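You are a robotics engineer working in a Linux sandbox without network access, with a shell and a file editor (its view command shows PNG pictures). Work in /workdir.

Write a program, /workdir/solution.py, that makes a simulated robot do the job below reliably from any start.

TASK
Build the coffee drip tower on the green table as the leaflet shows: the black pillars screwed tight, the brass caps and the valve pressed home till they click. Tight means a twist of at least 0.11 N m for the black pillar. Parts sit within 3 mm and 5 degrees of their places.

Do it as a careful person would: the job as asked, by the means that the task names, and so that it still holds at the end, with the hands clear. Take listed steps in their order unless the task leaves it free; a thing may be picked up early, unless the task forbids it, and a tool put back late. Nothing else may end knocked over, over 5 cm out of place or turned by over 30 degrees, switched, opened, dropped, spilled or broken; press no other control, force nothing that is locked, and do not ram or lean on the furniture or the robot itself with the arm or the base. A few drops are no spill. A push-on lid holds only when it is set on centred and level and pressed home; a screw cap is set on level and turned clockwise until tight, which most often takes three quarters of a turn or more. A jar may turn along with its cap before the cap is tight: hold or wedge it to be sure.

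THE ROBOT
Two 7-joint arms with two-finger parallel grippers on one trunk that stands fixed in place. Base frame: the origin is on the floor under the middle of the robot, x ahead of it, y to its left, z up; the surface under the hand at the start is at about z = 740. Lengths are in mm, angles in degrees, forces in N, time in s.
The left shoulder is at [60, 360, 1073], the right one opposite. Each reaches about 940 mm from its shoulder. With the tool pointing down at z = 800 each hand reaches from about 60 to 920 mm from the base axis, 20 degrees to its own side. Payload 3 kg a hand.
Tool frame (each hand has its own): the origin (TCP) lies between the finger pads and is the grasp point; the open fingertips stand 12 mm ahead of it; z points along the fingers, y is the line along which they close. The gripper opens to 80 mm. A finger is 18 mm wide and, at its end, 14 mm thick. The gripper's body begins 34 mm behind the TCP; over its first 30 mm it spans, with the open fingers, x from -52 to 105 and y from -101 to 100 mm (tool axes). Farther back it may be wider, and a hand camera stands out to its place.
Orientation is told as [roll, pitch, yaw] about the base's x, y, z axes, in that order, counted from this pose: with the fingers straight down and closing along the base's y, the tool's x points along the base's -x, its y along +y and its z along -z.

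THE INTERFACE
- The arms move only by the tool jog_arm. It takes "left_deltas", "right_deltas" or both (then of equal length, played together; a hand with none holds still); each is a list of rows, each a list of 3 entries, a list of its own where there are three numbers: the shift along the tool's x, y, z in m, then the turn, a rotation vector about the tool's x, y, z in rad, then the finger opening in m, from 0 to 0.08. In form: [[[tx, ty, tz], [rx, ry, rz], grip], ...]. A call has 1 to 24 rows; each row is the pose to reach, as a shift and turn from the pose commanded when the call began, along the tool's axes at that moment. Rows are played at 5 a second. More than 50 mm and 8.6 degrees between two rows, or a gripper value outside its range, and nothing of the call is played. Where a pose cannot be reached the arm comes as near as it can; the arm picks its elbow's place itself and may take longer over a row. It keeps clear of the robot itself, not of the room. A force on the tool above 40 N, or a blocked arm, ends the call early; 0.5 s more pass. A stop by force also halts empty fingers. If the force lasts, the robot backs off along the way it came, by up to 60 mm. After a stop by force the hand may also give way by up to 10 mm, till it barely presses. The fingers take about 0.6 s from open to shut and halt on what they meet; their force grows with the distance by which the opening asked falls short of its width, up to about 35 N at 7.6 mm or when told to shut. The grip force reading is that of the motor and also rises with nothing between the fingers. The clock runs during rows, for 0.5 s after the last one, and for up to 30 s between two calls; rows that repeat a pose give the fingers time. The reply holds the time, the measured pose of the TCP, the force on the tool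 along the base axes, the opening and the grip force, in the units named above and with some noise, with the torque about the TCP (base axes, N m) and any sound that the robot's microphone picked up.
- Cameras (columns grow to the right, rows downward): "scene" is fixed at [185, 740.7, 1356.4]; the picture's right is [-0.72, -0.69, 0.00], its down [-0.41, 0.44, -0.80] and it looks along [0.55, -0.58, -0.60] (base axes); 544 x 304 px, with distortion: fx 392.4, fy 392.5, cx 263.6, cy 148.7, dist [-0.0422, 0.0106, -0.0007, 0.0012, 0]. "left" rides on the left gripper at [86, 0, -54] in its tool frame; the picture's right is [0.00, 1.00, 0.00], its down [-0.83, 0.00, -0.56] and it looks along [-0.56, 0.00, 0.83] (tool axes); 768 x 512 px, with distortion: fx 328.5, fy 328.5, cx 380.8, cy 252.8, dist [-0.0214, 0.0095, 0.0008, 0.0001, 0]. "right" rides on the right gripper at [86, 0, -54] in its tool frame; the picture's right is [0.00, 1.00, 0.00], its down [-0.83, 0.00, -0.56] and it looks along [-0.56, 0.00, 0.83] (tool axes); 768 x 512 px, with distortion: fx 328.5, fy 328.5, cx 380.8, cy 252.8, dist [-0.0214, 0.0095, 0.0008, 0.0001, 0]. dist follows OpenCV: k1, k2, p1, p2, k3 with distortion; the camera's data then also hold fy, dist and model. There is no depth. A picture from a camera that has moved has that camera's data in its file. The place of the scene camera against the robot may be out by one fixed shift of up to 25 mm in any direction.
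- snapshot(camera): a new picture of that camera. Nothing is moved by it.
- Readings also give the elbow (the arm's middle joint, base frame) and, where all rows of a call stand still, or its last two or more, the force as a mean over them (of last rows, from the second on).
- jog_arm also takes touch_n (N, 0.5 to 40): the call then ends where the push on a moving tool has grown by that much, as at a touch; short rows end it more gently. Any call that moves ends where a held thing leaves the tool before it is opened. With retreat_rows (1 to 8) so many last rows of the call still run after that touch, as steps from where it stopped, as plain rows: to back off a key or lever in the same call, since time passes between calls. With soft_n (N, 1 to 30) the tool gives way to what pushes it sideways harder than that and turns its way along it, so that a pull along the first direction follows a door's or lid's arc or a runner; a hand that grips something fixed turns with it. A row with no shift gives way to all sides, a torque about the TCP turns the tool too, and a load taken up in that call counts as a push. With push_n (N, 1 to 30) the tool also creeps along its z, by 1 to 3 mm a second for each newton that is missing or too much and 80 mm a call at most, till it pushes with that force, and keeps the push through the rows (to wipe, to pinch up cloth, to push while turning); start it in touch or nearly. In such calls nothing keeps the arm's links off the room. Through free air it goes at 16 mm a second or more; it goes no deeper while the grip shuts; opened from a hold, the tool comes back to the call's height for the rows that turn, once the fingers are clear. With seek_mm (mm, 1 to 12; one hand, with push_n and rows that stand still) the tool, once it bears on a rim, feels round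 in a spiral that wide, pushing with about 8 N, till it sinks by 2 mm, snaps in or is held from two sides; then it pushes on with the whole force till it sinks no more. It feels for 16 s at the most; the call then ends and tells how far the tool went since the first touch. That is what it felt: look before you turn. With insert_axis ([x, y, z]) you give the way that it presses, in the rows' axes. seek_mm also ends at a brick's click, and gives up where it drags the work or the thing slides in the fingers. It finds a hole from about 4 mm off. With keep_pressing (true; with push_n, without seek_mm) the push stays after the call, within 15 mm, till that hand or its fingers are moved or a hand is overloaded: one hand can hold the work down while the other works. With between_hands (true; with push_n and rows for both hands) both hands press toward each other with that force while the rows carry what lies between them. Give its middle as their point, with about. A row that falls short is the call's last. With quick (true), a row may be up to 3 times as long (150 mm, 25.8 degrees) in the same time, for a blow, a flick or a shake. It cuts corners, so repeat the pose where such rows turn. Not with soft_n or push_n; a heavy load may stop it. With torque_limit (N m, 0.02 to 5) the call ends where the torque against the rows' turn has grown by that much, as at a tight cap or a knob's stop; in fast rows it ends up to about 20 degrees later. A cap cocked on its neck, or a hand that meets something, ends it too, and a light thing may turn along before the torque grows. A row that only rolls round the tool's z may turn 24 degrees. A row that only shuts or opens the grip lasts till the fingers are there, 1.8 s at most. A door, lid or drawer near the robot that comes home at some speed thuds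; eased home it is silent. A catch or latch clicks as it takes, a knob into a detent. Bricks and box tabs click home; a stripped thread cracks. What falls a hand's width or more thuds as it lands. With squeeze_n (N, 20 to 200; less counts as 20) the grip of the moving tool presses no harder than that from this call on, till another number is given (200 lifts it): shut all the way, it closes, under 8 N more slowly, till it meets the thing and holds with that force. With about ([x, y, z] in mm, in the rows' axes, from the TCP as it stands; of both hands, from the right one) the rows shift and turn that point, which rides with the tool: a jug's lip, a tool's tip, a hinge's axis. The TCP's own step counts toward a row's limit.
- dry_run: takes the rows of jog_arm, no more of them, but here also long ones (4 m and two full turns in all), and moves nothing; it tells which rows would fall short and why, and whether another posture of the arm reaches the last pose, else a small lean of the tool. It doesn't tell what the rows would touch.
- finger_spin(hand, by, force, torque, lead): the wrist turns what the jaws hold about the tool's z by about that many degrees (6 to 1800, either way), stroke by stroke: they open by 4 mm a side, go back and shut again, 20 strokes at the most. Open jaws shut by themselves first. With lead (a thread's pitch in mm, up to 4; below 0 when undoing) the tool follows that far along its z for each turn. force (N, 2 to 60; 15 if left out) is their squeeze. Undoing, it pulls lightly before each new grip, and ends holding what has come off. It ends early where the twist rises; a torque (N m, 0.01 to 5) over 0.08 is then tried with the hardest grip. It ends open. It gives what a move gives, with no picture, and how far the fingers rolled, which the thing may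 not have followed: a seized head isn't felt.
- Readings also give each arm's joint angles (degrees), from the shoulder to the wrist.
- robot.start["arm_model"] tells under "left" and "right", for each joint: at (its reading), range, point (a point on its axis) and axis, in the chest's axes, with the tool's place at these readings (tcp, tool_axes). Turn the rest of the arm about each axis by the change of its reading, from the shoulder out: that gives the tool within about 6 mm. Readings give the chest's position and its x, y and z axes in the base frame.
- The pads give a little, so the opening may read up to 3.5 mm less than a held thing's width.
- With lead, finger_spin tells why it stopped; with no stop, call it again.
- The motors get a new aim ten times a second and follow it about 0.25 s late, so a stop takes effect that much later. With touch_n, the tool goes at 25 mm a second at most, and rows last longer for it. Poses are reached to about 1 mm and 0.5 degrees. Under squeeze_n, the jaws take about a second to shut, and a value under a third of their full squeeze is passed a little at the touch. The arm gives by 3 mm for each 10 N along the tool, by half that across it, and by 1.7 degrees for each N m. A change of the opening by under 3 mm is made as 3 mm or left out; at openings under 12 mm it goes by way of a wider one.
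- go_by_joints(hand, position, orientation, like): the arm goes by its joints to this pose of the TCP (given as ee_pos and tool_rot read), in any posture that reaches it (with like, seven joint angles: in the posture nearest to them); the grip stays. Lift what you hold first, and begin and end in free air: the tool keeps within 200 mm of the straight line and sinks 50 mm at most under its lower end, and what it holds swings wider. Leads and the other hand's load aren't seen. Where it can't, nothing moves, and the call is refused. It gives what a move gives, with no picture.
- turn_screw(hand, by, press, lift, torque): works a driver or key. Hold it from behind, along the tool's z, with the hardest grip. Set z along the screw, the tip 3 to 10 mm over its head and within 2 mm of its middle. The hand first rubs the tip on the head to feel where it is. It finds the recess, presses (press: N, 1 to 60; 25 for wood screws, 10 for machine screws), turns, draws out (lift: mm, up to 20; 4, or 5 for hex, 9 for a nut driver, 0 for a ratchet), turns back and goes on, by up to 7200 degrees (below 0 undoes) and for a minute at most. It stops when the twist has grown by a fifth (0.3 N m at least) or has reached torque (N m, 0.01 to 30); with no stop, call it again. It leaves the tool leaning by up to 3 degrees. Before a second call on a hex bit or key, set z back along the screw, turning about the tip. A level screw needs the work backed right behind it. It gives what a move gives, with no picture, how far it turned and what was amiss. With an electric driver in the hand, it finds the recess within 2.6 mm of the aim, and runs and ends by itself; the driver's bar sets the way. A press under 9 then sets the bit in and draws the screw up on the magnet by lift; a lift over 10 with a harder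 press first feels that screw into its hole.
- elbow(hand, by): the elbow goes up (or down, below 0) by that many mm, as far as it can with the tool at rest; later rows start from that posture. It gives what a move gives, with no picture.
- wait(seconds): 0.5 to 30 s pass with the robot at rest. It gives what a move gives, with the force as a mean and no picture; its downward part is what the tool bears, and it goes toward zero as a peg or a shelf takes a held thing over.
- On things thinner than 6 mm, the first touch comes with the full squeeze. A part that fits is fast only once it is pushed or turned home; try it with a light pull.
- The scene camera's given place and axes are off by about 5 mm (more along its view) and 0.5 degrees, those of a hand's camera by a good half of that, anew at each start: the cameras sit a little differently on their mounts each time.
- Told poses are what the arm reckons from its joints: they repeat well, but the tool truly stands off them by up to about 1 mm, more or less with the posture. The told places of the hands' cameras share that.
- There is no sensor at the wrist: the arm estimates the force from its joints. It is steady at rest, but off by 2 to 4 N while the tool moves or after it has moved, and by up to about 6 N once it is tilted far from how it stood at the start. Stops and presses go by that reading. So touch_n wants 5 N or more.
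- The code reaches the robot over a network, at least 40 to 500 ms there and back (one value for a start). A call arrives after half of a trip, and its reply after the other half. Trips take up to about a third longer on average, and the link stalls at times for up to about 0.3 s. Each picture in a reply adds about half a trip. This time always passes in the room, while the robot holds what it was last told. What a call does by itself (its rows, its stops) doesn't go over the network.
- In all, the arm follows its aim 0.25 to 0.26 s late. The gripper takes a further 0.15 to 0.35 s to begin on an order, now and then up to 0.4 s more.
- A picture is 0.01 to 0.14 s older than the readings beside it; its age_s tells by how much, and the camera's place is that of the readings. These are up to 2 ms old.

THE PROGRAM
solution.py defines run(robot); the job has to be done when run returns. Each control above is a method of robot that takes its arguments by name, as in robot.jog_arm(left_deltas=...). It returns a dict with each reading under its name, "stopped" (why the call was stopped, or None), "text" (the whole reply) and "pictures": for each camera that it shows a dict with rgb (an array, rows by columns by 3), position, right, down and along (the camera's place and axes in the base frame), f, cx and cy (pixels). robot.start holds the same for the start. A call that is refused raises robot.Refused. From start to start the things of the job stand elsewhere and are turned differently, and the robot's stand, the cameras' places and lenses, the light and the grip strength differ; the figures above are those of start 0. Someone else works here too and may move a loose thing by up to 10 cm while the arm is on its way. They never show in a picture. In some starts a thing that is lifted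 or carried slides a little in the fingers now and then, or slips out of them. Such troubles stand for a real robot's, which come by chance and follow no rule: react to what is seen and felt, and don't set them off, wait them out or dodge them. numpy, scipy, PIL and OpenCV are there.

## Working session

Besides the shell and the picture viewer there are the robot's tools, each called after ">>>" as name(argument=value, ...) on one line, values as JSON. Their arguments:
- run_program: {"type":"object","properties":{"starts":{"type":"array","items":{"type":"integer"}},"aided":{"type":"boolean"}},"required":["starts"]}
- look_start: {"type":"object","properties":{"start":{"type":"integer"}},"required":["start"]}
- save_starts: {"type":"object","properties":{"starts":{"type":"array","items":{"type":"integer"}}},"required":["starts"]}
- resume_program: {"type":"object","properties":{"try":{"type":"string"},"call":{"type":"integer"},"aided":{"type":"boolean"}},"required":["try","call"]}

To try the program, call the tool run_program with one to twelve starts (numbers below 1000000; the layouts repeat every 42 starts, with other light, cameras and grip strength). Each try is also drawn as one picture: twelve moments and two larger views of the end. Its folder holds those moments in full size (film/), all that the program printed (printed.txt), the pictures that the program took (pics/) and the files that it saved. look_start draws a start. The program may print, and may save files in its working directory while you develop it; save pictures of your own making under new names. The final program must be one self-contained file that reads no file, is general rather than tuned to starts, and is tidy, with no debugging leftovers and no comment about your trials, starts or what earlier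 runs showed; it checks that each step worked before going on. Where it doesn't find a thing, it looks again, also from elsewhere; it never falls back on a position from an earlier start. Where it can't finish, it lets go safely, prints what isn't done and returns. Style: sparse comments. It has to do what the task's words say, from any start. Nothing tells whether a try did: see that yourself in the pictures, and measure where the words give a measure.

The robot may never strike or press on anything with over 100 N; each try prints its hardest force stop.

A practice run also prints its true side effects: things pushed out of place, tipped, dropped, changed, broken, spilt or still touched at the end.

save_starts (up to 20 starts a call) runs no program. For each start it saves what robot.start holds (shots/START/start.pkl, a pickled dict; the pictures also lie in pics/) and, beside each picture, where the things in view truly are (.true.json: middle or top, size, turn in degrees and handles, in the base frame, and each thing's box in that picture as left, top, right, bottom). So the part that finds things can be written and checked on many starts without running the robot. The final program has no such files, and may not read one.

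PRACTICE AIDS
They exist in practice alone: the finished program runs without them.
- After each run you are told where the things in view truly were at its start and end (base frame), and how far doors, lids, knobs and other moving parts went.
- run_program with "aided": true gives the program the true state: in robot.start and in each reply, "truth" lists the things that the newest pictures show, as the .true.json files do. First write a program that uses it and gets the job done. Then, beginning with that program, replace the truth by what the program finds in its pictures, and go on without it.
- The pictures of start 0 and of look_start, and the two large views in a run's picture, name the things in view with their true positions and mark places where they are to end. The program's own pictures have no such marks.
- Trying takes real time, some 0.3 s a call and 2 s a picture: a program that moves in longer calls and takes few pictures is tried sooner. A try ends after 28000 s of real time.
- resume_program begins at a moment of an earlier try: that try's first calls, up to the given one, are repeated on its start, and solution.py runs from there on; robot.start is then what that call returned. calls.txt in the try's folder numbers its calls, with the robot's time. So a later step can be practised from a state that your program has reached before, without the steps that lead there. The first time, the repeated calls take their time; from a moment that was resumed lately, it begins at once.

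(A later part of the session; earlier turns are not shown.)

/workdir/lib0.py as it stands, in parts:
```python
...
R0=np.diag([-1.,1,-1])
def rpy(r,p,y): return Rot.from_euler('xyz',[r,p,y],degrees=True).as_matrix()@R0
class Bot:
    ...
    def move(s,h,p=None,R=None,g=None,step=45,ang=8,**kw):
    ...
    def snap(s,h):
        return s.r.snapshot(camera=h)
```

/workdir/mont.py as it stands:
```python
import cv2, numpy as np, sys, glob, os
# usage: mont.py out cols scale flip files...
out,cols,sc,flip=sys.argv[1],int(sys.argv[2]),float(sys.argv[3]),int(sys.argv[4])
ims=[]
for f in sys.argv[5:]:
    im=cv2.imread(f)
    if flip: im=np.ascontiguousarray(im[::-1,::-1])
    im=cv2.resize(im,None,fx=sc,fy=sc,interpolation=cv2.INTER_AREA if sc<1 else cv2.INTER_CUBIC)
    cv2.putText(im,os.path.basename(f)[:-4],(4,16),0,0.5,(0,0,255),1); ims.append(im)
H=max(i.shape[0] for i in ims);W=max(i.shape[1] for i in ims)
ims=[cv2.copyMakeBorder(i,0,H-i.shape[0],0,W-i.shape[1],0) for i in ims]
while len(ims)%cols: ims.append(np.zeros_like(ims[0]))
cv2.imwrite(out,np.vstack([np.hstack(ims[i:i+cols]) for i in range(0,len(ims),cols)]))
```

>>> run_program(starts=[0])

```text
start 0: the program ran to its end; ended at 184 s after 157 calls; force stops 0; side effects: none; picture: runs/006_start0/film.png
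truly, at the start (base frame, mm): beech pillar middle [695.0, -19.0, 811.0], turned -94.0 degrees; beech pillar middle [691.0, -74.0, 811.0], turned -94.0 degrees; beech pillar middle [688.0, -128.0, 811.0], turned -94.0 degrees; walnut ring middle [494.0, 274.0, 745.0], turned 28.0 degrees; walnut ring middle [801.0, 288.0, 745.0], turned -92.0 degrees; amber carafe middle [637.0, 487.0, 774.0], turned -18.0 degrees; grounds glass middle [631.0, 380.0, 774.0], turned 113.0 degrees; blue drip tank middle [738.0, 415.0, 779.0], turned 90.0 degrees; stem filter middle [796.0, 178.0, 766.0], turned -166.0 degrees; drip spreader middle [790.0, -100.0, 748.0], turned -30.0 degrees; tank cover middle [535.0, 118.0, 748.0], turned -176.0 degrees; black pillar middle [625.0, -14.0, 814.0], turned -94.0 degrees; brass cap middle [768.0, -244.0, 748.0], turned 59.0 degrees; black pillar middle [622.0, -69.0, 814.0], turned -94.0 degrees; brass cap middle [683.0, -278.0, 748.0], turned 47.0 degrees; black pillar middle [618.0, -124.0, 814.0], turned -94.0 degrees
truly, at the end (base frame, mm): beech pillar middle [695.0, -19.0, 811.0], turned -94.0 degrees; beech pillar middle [691.0, -74.0, 811.0], turned -94.0 degrees; beech pillar middle [688.0, -128.0, 811.0], turned -94.0 degrees; walnut ring middle [494.0, 274.0, 745.0], turned 28.0 degrees; walnut ring middle [801.0, 288.0, 745.0], turned -92.0 degrees; amber carafe middle [637.0, 487.0, 774.0], turned -18.0 degrees; grounds glass middle [631.0, 380.0, 774.0], turned 113.0 degrees; blue drip tank middle [738.0, 415.0, 779.0], turned 90.0 degrees; stem filter middle [796.0, 178.0, 766.0], turned -166.0 degrees; drip spreader middle [790.0, -100.0, 748.0], turned -30.0 degrees; tank cover middle [535.0, 118.0, 748.0],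 turned -176.0 degrees; black pillar middle [625.0, -14.0, 814.0], turned -94.0 degrees; brass cap middle [768.0, -244.0, 748.0], turned 59.0 degrees; black pillar middle [622.0, -69.0, 814.0], turned -94.0 degrees; black pillar middle [618.0, -124.0, 814.0], turned -94.0 degrees; brass cap middle [798.0, -34.0, 748.0], turned 6.0 degrees
{'stopped': None, 'text': 'left hand would fall short: row 1, 2 (row 1: the arm is stretched; short by 151.0 mm and 0.0 degrees; another posture of the arm reaches the last pose)', 'left hand would fall short': 'row 1, 2 (row 1: the arm is stretched; short by 151.0 mm and 0.0 degrees; another posture of the arm reaches the last pose)', 'pictures': {}}
{'stopped': None, 'text': 'every row is in reach', 'every row is in reach': '', 'pictures': {}}
clock: 184.0
left_ee_pos: [500.0, 119.9, 1080.0]
left_tool_rot: [0.3, -0.2, 89.5]
left_ft_force: [2.0, -1.2, 0.4]
left_ft_torque: [0.27, 0.31, -0.05]
left_finger_gap: 19.7
left_gripper_force: 0.1
left_joint angles: [115.5, 57.3, -107.7, 122.0, 53.2, 86.2, 79.1]
left_elbow: [21.9, 97.9, 1265.1]
right_ee_pos: [500.1, -200.6, 1100.8]
right_tool_rot: [0.8, -55.8, 89.2]
right_ft_force: [0.1, -0.7, 0.3]
right_ft_torque: [-0.08, -0.05, -0.26]
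right_finger_gap: 79.9
right_gripper_force: 0.2
right_joint angles: [71.9, -36.8, -62.3, 142.7, 30.9, 47.5, -97.8]
right_elbow: [79.8, -534.0, 1349.1]
left joints allow a turn about the tool's z of: [320.0, -50.0]
chest position: [-0.0, -0.1, 1073.0]
chest axes: [[1.0, 0.0, 0.0], [0.0, 1.0, 0.0], [0.0, 0.0, 1.0]]
```

```bash
cd /workdir; F=($(ls runs/006_start0/pics/*.png | tail -n +4)); echo ${#F[@]}; python3 mont.py tmp/m.png 7 0.33 1 ${F[@]:0:47};  python3 mont.py tmp/m2.png 2 1 1 ${F[@]:47:3}
```

```text
50
```

View /workdir/tmp/m.png

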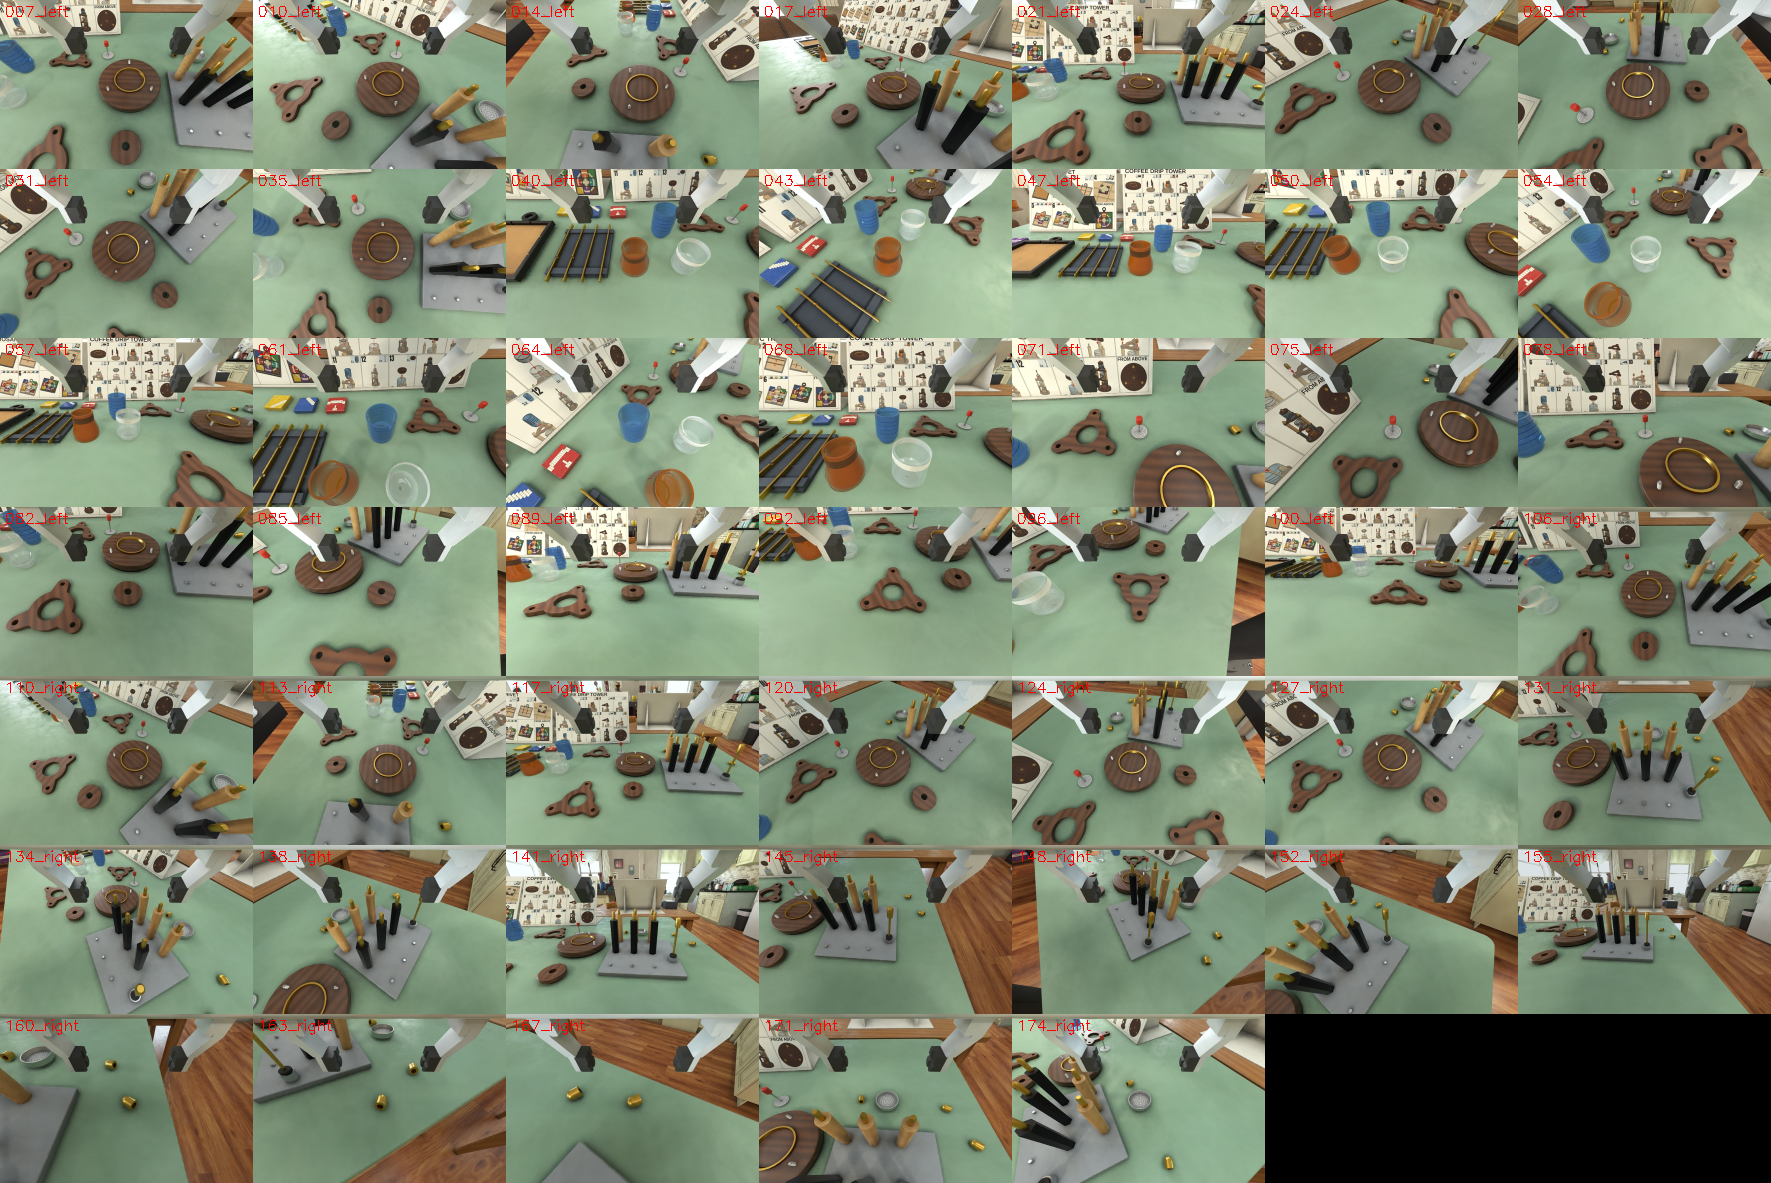

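View /workdir/tmp/m2.png

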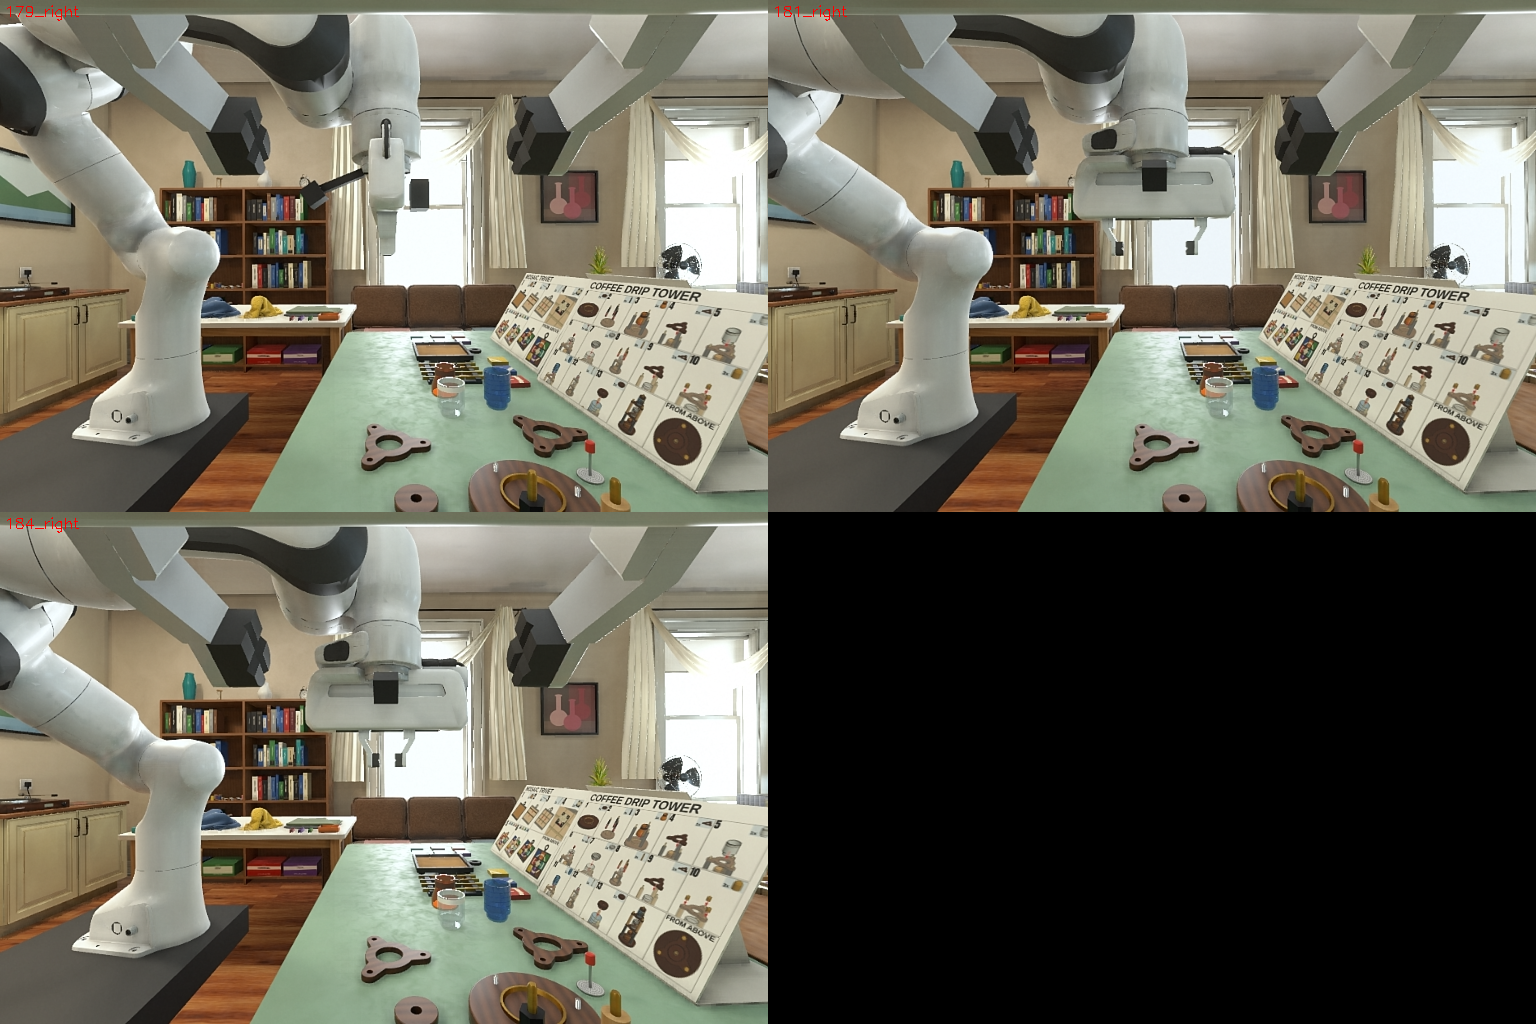

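```bash
cd /workdir; cat > vis0.py <<'E'
import json, numpy as np, cv2
from scipy.spatial.transform import Rotation as Rot
class V:
    def __init__(s,f,cal=np.zeros(6)):
        s.name=f; s.bgr=cv2.imread(f+'.png'); d=json.load(open(f+'.json')); s.d=d
        s.p0=np.array(d['position']); M=np.array([d['right'],d['down'],d['along']]).T; u,_,vt=np.linalg.svd(M); s.R0=u@vt
        s.K=np.array([[d['f'],0,d['cx']],[0,d['fy'],d['cy']],[0,0,1]]); s.dist=np.array(d['dist'],float); s.set(cal)
    def set(s,cal):
        s.p=s.p0+s.R0@cal[:3]; s.R=s.R0@Rot.from_rotvec(cal[3:]).as_matrix()
    def proj(s,P):
        Q=(np.atleast_2d(P)-s.p)@s.R; x=Q[:,0]/Q[:,2]; y=Q[:,1]/Q[:,2]; k1,k2,p1,p2,k3=s.dist; r=x*x+y*y; f=1+k1*r+k2*r*r
        return np.stack([s.K[0,0]*(x*f+2*p1*x*y+p2*(r+2*x*x))+s.K[0,2],s.K[1,1]*(y*f+p1*(r+2*y*y)+2*p2*x*y)+s.K[1,2]],1)
    def plane(s,o,a,b,ra,rb,res):
        A,B=np.meshgrid(np.arange(ra[0],ra[1],1/res),np.arange(rb[0],rb[1],1/res))
        P=np.array(o)+A.reshape(-1,1)*np.array(a)+B.reshape(-1,1)*np.array(b)
        uv=s.proj(P).reshape(*A.shape,2).astype(np.float32)
        return cv2.remap(s.bgr,uv[...,0],uv[...,1],cv2.INTER_CUBIC)
def grid(im,ra,rb,res,step=10):
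    im=im.copy(); ov=im.copy()
    for a in np.arange(np.ceil(ra[0]/step)*step,ra[1],step):
        x=int((a-ra[0])*res); cv2.line(ov,(x,0),(x,im.shape[0]),(0,255,255),1); cv2.putText(im,str(int(a)),(x+1,10),0,0.33,(0,0,255),1)
    for b in np.arange(np.ceil(rb[0]/step)*step,rb[1],step):
        y=int((b-rb[0])*res); cv2.line(ov,(0,y),(im.shape[1],y),(0,255,255),1); cv2.putText(im,str(int(b)),(0,y-1),0,0.33,(0,0,255),1)
    return cv2.addWeighted(im,0.75,ov,0.25,0)
E
cat > tmp/a.py <<'E'
import sys; sys.path.insert(0,'/workdir')
from vis0 import *
o=[500,120,1080]; out=[]
for n in ('179','184'):
    v=V(f'runs/006_start0/pics/{n}_right')
    ra,rb=(-120,120),(-160,25)
    out.append(grid(v.plane(o,[-1,0,0],[0,0,-1],ra,rb,3.6),ra,rb,3.6))
cv2.imwrite('tmp/m.png',np.hstack(out))
E
python3 tmp/a.py
```

```text
(no output)
```

View /workdir/tmp/m.png

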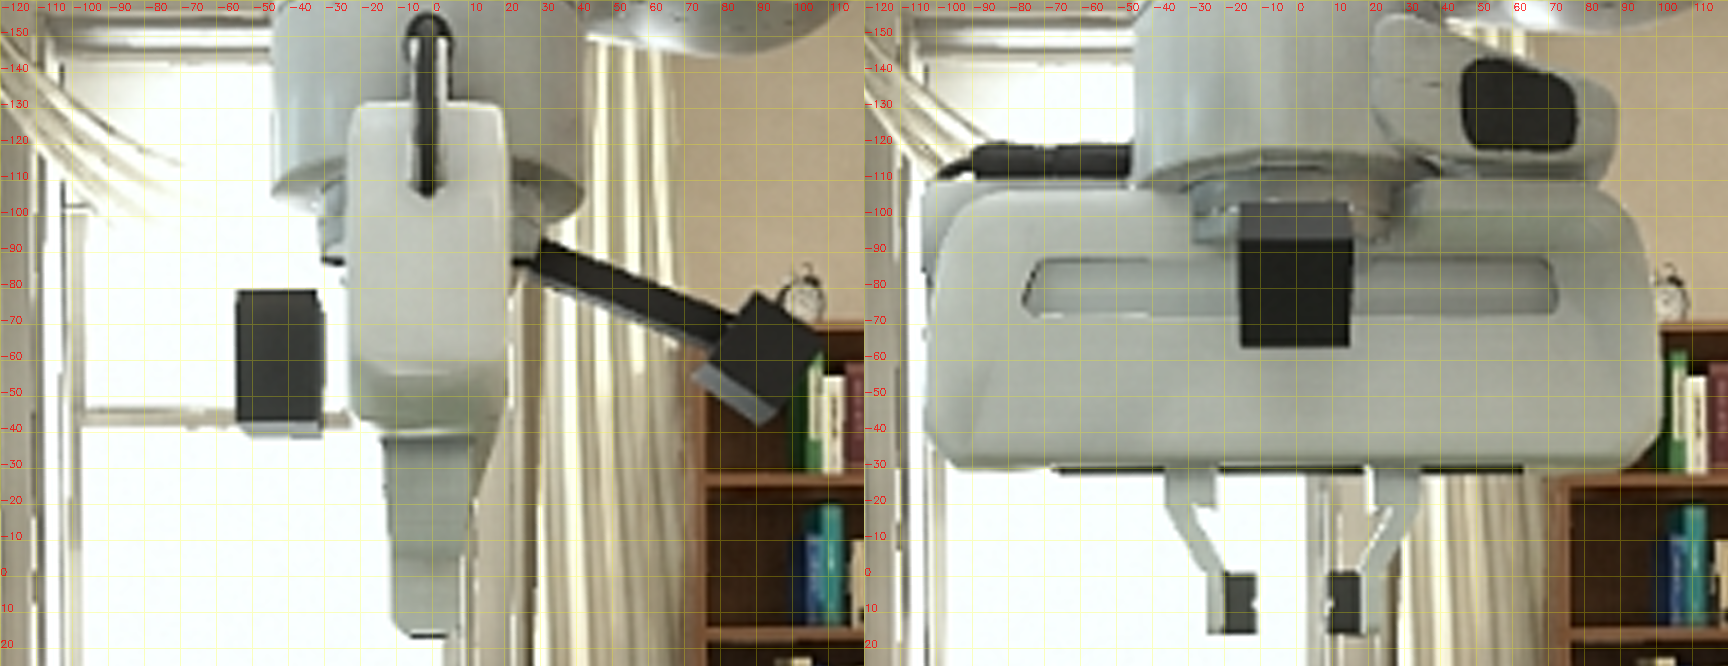

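```bash
cd /workdir; cat > ba.py <<'E'
import sys,glob; sys.path.insert(0,'/workdir')
from vis0 import *
from scipy.optimize import least_squares
np.set_printoptions(precision=3,suppress=True,linewidth=150)
def calib(files):
    vs=[V(f) for f in files]; sift=cv2.SIFT_create(1500,contrastThreshold=0.02)
    F=[]
    for v in vs:
        m=np.full((512,768),255,np.uint8); m[335:,:260]=0; m[335:,490:]=0; m[490:]=0
        k,d=sift.detectAndCompute(cv2.cvtColor(v.bgr,cv2.COLOR_BGR2GRAY),m)
        uv=np.array([x.pt for x in k])-0.25; n=cv2.undistortPoints(uv[:,None],v.K,v.dist)[:,0]; n=np.c_[n,np.ones(len(n))]; F.append((n/np.linalg.norm(n,axis=1)[:,None],d))
    M=[]; bf=cv2.BFMatcher()
    for i in range(len(vs)):
        for j in range(i):
            if np.linalg.norm(vs[i].p-vs[j].p)<40: continue
            m=[(a.queryIdx,a.trainIdx) for a,b in bf.knnMatch(F[i][1],F[j][1],k=2) if a.distance<0.72*b.distance]
            if len(m)<8: continue
            m=np.array(m); M.append([i,j,F[i][0][m[:,0]],F[j][0][m[:,1]]])
    def res1(i,j,a,b):
        A=a@vs[i].R.T; B=b@vs[j].R.T; t=vs[j].p-vs[i].p; t/=np.linalg.norm(t)
        na=np.cross(t,A); nb=np.cross(t,B)
        return 328*np.sum(na*B,1)/np.sqrt(np.sum(na**2,1)+np.sum(nb**2,1))
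    def res(x,per=None):
        for k,v in enumerate(vs):
            v.set(np.r_[x[:3],x[3:6]/200])
            if len(x)>6: v.p=v.p+x[6+6*k:9+6*k]; v.R=v.R@Rot.from_rotvec(x[9+6*k:12+6*k]/1000).as_matrix()
        return np.concatenate([res1(*m) for m in M]+[x[6:]*0.7])
    x=np.zeros(6)
    for th in (10,3,1.5):
        res(x)
        for m in M:
            k=abs(res1(*m))<th; m[2]=m[2][k]; m[3]=m[3][k]
        r=least_squares(res,x,loss='soft_l1',f_scale=0.3); x=r.x; print(len(r.fun),np.median(abs(r.fun)),x[:3],np.degrees(x[3:]/200))
    return np.r_[x[:3],x[3:6]/200]
if __name__=='__main__':
    for h in ('left','right'):
        fs=[f[:-4] for f in sorted(glob.glob(f'runs/006_start0/pics/*_{h}.png'))]
        c=calib(fs); np.save(f'tmp/cal0_{h}.npy',c)
E
time python3 ba.py
```

```text
5563 0.2420452072424014 [0.226 1.237 0.769] [-0.07   0.128 -0.044]
4925 0.2036775942626699 [0.236 1.239 0.891] [-0.072  0.131 -0.049]
4621 0.1876551072202686 [0.26  1.208 0.938] [-0.074  0.13  -0.052]
2834 0.22165303852495807 [-0.017  1.904 -4.262] [-0.223  0.126 -0.01 ]
2457 0.17128352424320128 [ 0.152  2.218 -4.387] [-0.22   0.117 -0.018]
2305 0.1558047221438881 [ 0.163  2.159 -4.491] [-0.224  0.12  -0.025]
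real	0m10.917s
user	0m15.247s
sys	0m0.747s
```

```bash
cd /workdir; cat lib0.py > solution.py; cat >> solution.py <<'E'
def side(b,h,p,y,pit=-50):
    b.move(h,[p[0],p[1],960],rpy(0,pit,y)); b.move(h,p,rpy(0,pit,y)); r=b.move(h,p,rpy(0,pit,y)); b.snap(h); print(r[h+'_ee_pos'],r[h+'_tool_rot']); b.move(h,[p[0],p[1],960],rpy(0,pit,y))
def run(robot):
    b=Bot(robot)
    b.move('right',[560,-400,1050])
    side(b,'left',[580,487,830],0)
    side(b,'left',[580,380,830],0)
    side(b,'left',[738,345,840],90)
    side(b,'left',[796,235,830],-90)
    side(b,'left',[535,175,820],-90)
    side(b,'left',[660,220,830],-90)
    b.move('left',[550,400,1050],rpy(0,0,0))
    side(b,'right',[790,-150,820],90)
    side(b,'right',[565,-230,860],90)
    side(b,'right',[655,-200,860],90)
    side(b,'right',[665,-290,810],47)
E
```

```text
(no output)
```

>>> run_program(starts=[0], aided=true)

```text
start 0: the program ran to its end; ended at 64 s after 52 calls; force stops 0; side effects: none; picture: runs/007_start0/film.png
truly, at the start (base frame, mm): beech pillar middle [695.0, -19.0, 811.0], turned -94.0 degrees; beech pillar middle [691.0, -74.0, 811.0], turned -94.0 degrees; beech pillar middle [688.0, -128.0, 811.0], turned -94.0 degrees; walnut ring middle [494.0, 274.0, 745.0], turned 28.0 degrees; walnut ring middle [801.0, 288.0, 745.0], turned -92.0 degrees; amber carafe middle [637.0, 487.0, 774.0], turned -18.0 degrees; grounds glass middle [631.0, 380.0, 774.0], turned 113.0 degrees; blue drip tank middle [738.0, 415.0, 779.0], turned 90.0 degrees; stem filter middle [796.0, 178.0, 766.0], turned -166.0 degrees; drip spreader middle [790.0, -100.0, 748.0], turned -30.0 degrees; tank cover middle [535.0, 118.0, 748.0], turned -176.0 degrees; black pillar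 middle [625.0, -14.0, 814.0], turned -94.0 degrees; brass cap middle [768.0, -244.0, 748.0], turned 59.0 degrees; black pillar middle [622.0, -69.0, 814.0], turned -94.0 degrees; brass cap middle [683.0, -278.0, 748.0], turned 47.0 degrees; black pillar middle [618.0, -124.0, 814.0], turned -94.0 degrees
truly, at the end (base frame, mm): beech pillar middle [695.0, -19.0, 811.0], turned -94.0 degrees; beech pillar middle [691.0, -74.0, 811.0], turned -94.0 degrees; beech pillar middle [688.0, -128.0, 811.0], turned -94.0 degrees; walnut ring middle [494.0, 274.0, 745.0], turned 28.0 degrees; walnut ring middle [801.0, 288.0, 745.0], turned -92.0 degrees; amber carafe middle [637.0, 487.0, 774.0], turned -18.0 degrees; grounds glass middle [631.0, 380.0, 774.0], turned 113.0 degrees; blue drip tank middle [738.0, 415.0, 779.0], turned 90.0 degrees; stem filter middle [796.0, 178.0, 766.0], turned -166.0 degrees; drip spreader middle [790.0, -100.0, 748.0], turned -30.0 degrees; tank cover middle [535.0, 118.0, 748.0], turned -176.0 degrees; black pillar middle [625.0, -14.0, 814.0], turned -94.0 degrees; brass cap middle [768.0, -244.0, 748.0], turned 59.0 degrees; black pillar middle [622.0, -69.0, 814.0], turned -94.0 degrees; brass cap middle [683.0, -278.0, 748.0], turned 47.0 degrees; black pillar middle [618.0, -124.0, 814.0], turned -94.0 degrees
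[580.0, 487.5, 933.4] [-0.1, -50.0, 0.1]
[580.3, 380.3, 957.7] [-0.3, -48.7, -0.1]
[606.5, 375.6, 959.8] [-0.5, -47.8, 13.9]
[796.2, 235.1, 829.5] [-0.4, -49.9, -89.6]
[535.0, 175.1, 819.8] [-0.4, -50.0, -89.9]
[659.6, 220.4, 830.8] [0.4, -49.9, -90.1]
[790.0, -150.2, 820.6] [0.1, -50.1, 89.7]
[565.3, -230.2, 860.3] [0.2, -49.9, 89.7]
[655.7, -200.2, 860.2] [-0.5, -50.1, 90.1]
[664.6, -289.7, 811.3] [-0.2, -49.8, 47.1]
```

```bash
cd /workdir; F=($(ls runs/007_start0/pics/*.png | tail -n +4)); python3 mont.py tmp/m.png 3 0.75 1 ${F[@]:3:7} ${F[@]:0:1}
```

```text
(no output)
```

View /workdir/tmp/m.png

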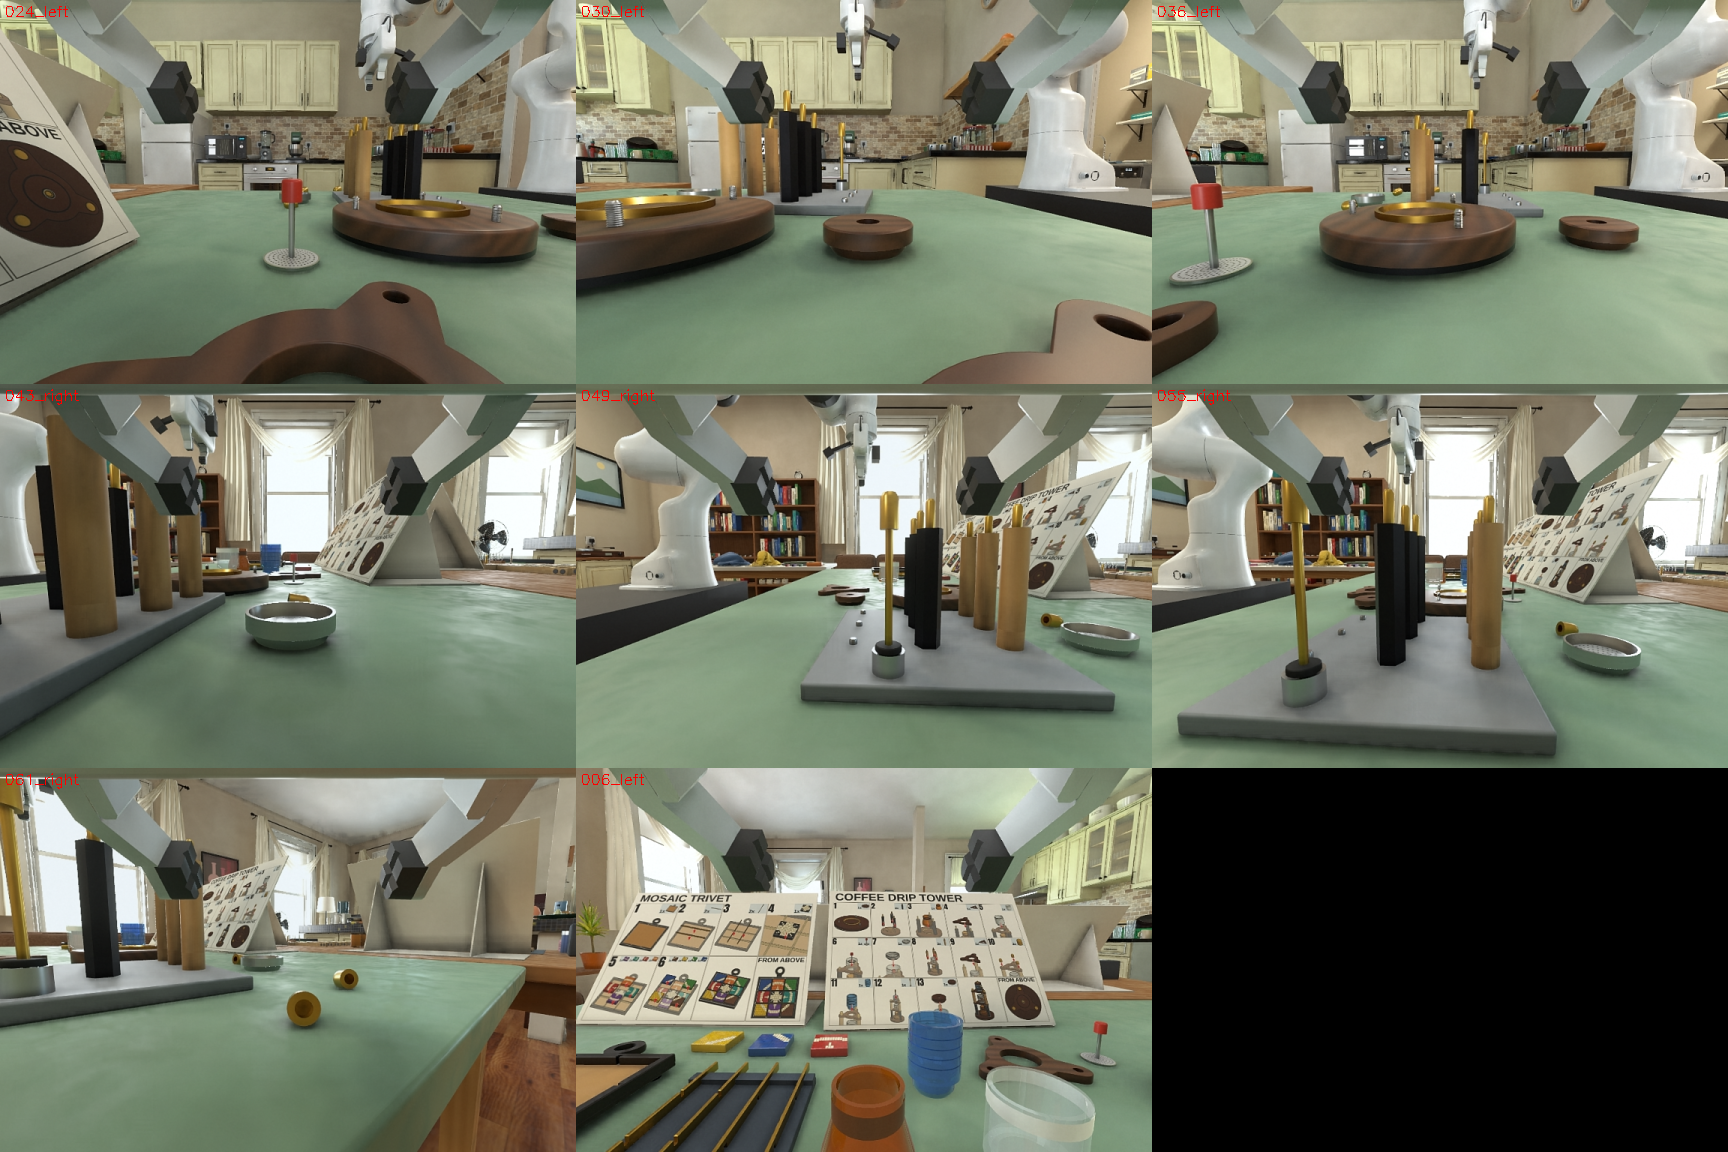

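```bash
cd /workdir; cat > tmp/a.py <<'E'
import sys,glob; sys.path.insert(0,'/workdir')
from vis0 import *
cal={h:np.load(f'tmp/cal0_{h}.npy') for h in('left','right')}
def L(run,n,h): return V(f'runs/{run}_start0/pics/{n}_{h}',cal[h])
def prof(v,c,w,z0,z1,res):
    d=np.array([c[0],c[1],0.])-v.p*[1,1,0]; d/=np.linalg.norm(d); a=np.array([d[1],-d[0],0])
    ra,rb=(-w,w),(-z1,-z0)
    return grid(v.plane([c[0],c[1],740],a,[0,0,-1],ra,rb,res),ra,rb,res,5 if res>5.5 else 10)
def hs(l):
    H=max(i.shape[0] for i in l); return np.hstack([cv2.copyMakeBorder(i,0,H-i.shape[0],0,0,0) for i in l])
def vs(l):
    W=max(i.shape[1] for i in l); return np.vstack([cv2.copyMakeBorder(i,0,0,0,W-i.shape[1],0) for i in l])
if __name__=='__main__':
    r1=hs([prof(L('007','049','right'),(565.5,-165),16,5,140,6),prof(L('007','055','right'),(618,-124),16,5,140,6),prof(L('007','055','right'),(688,-128),16,5,140,6),
     vs([prof(L('007','024','left'),(796,178),24,-8,58,6),prof(L('007','030','left'),(535,118),34,-10,25,6),prof(L('007','043','right'),(790,-100),34,-10,25,6)]),
     vs([prof(L('006','068','left'),(738,415),38,-15,100,3.6),prof(L('006','057','left'),(631,380),38,-15,90,3.6)]),prof(L('006','047','left'),(637,487),38,-15,90,3.6)])
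    cv2.imwrite('tmp/m.png',r1)
E
python3 tmp/a.py
```

```text
(no output)
```

View /workdir/tmp/m.png

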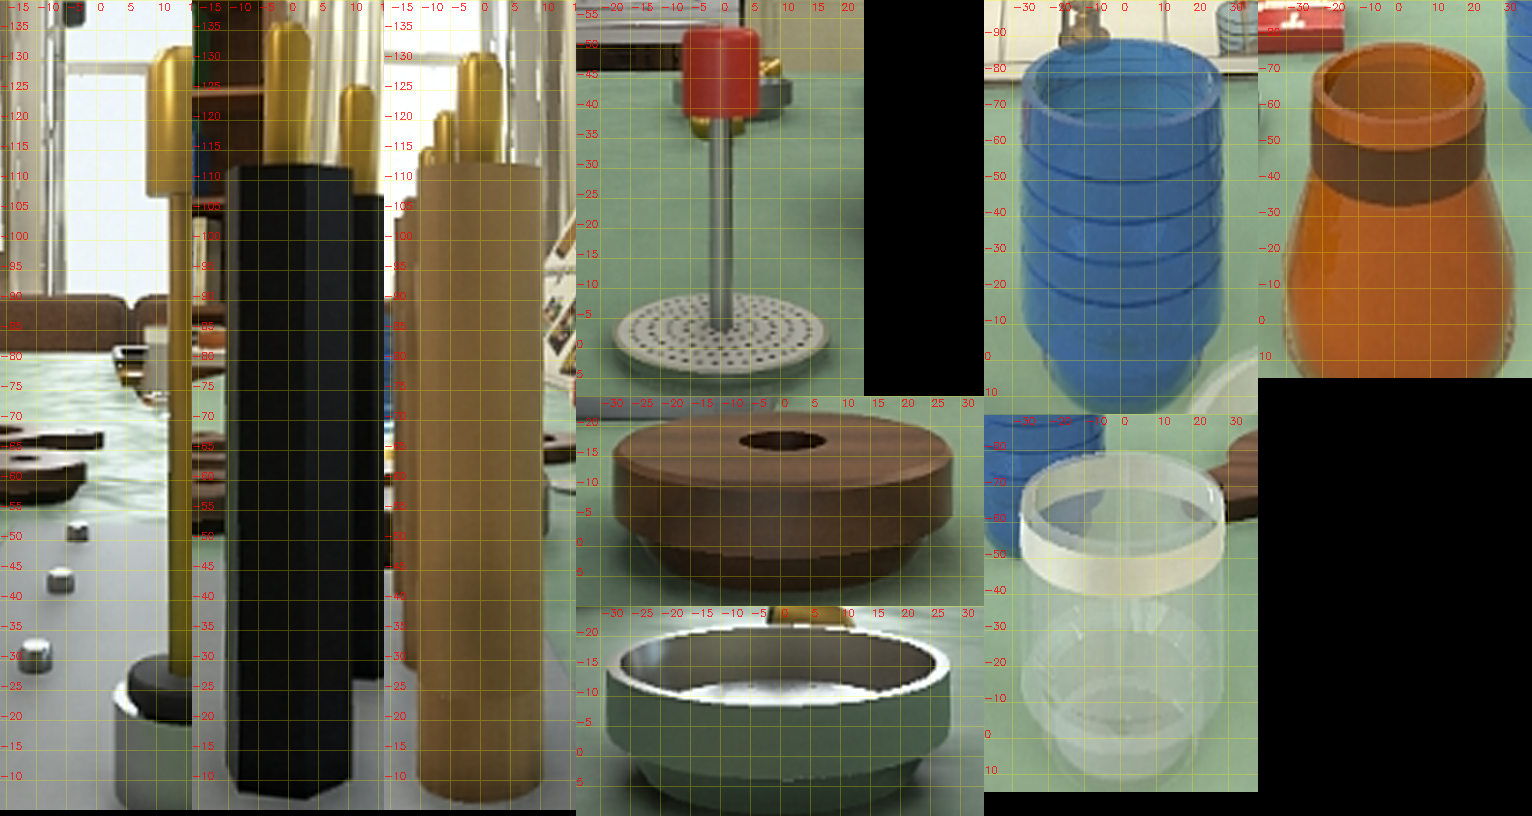

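```bash
cd /workdir; cat > tmp/b.py <<'E'
from a import *
def top(v,c,z,w,res): 
    ra=rb=(-w,w); return grid(v.plane([c[0],c[1],z],[0,-1,0],[-1,0,0],ra,rb,res),ra,rb,res,10)
r=vs([hs([top(L('006','035','left'),(660,115),764,85,4),top(L('006','092','left'),(494,274),750,85,4),vs([prof(L('007','055','right'),(565,-177),18,90,140,5.6),prof(L('007','055','right'),(565,-177),18,0,50,5.6)])]),
  hs([prof(L('007','036','left'),(660,115),85,-15,45,5.6),top(L('006','167','right'),(683,-278),748,20,8)])])
cv2.imwrite('tmp/m.png',r)
E
python3 tmp/b.py
```

```text
(no output)
```

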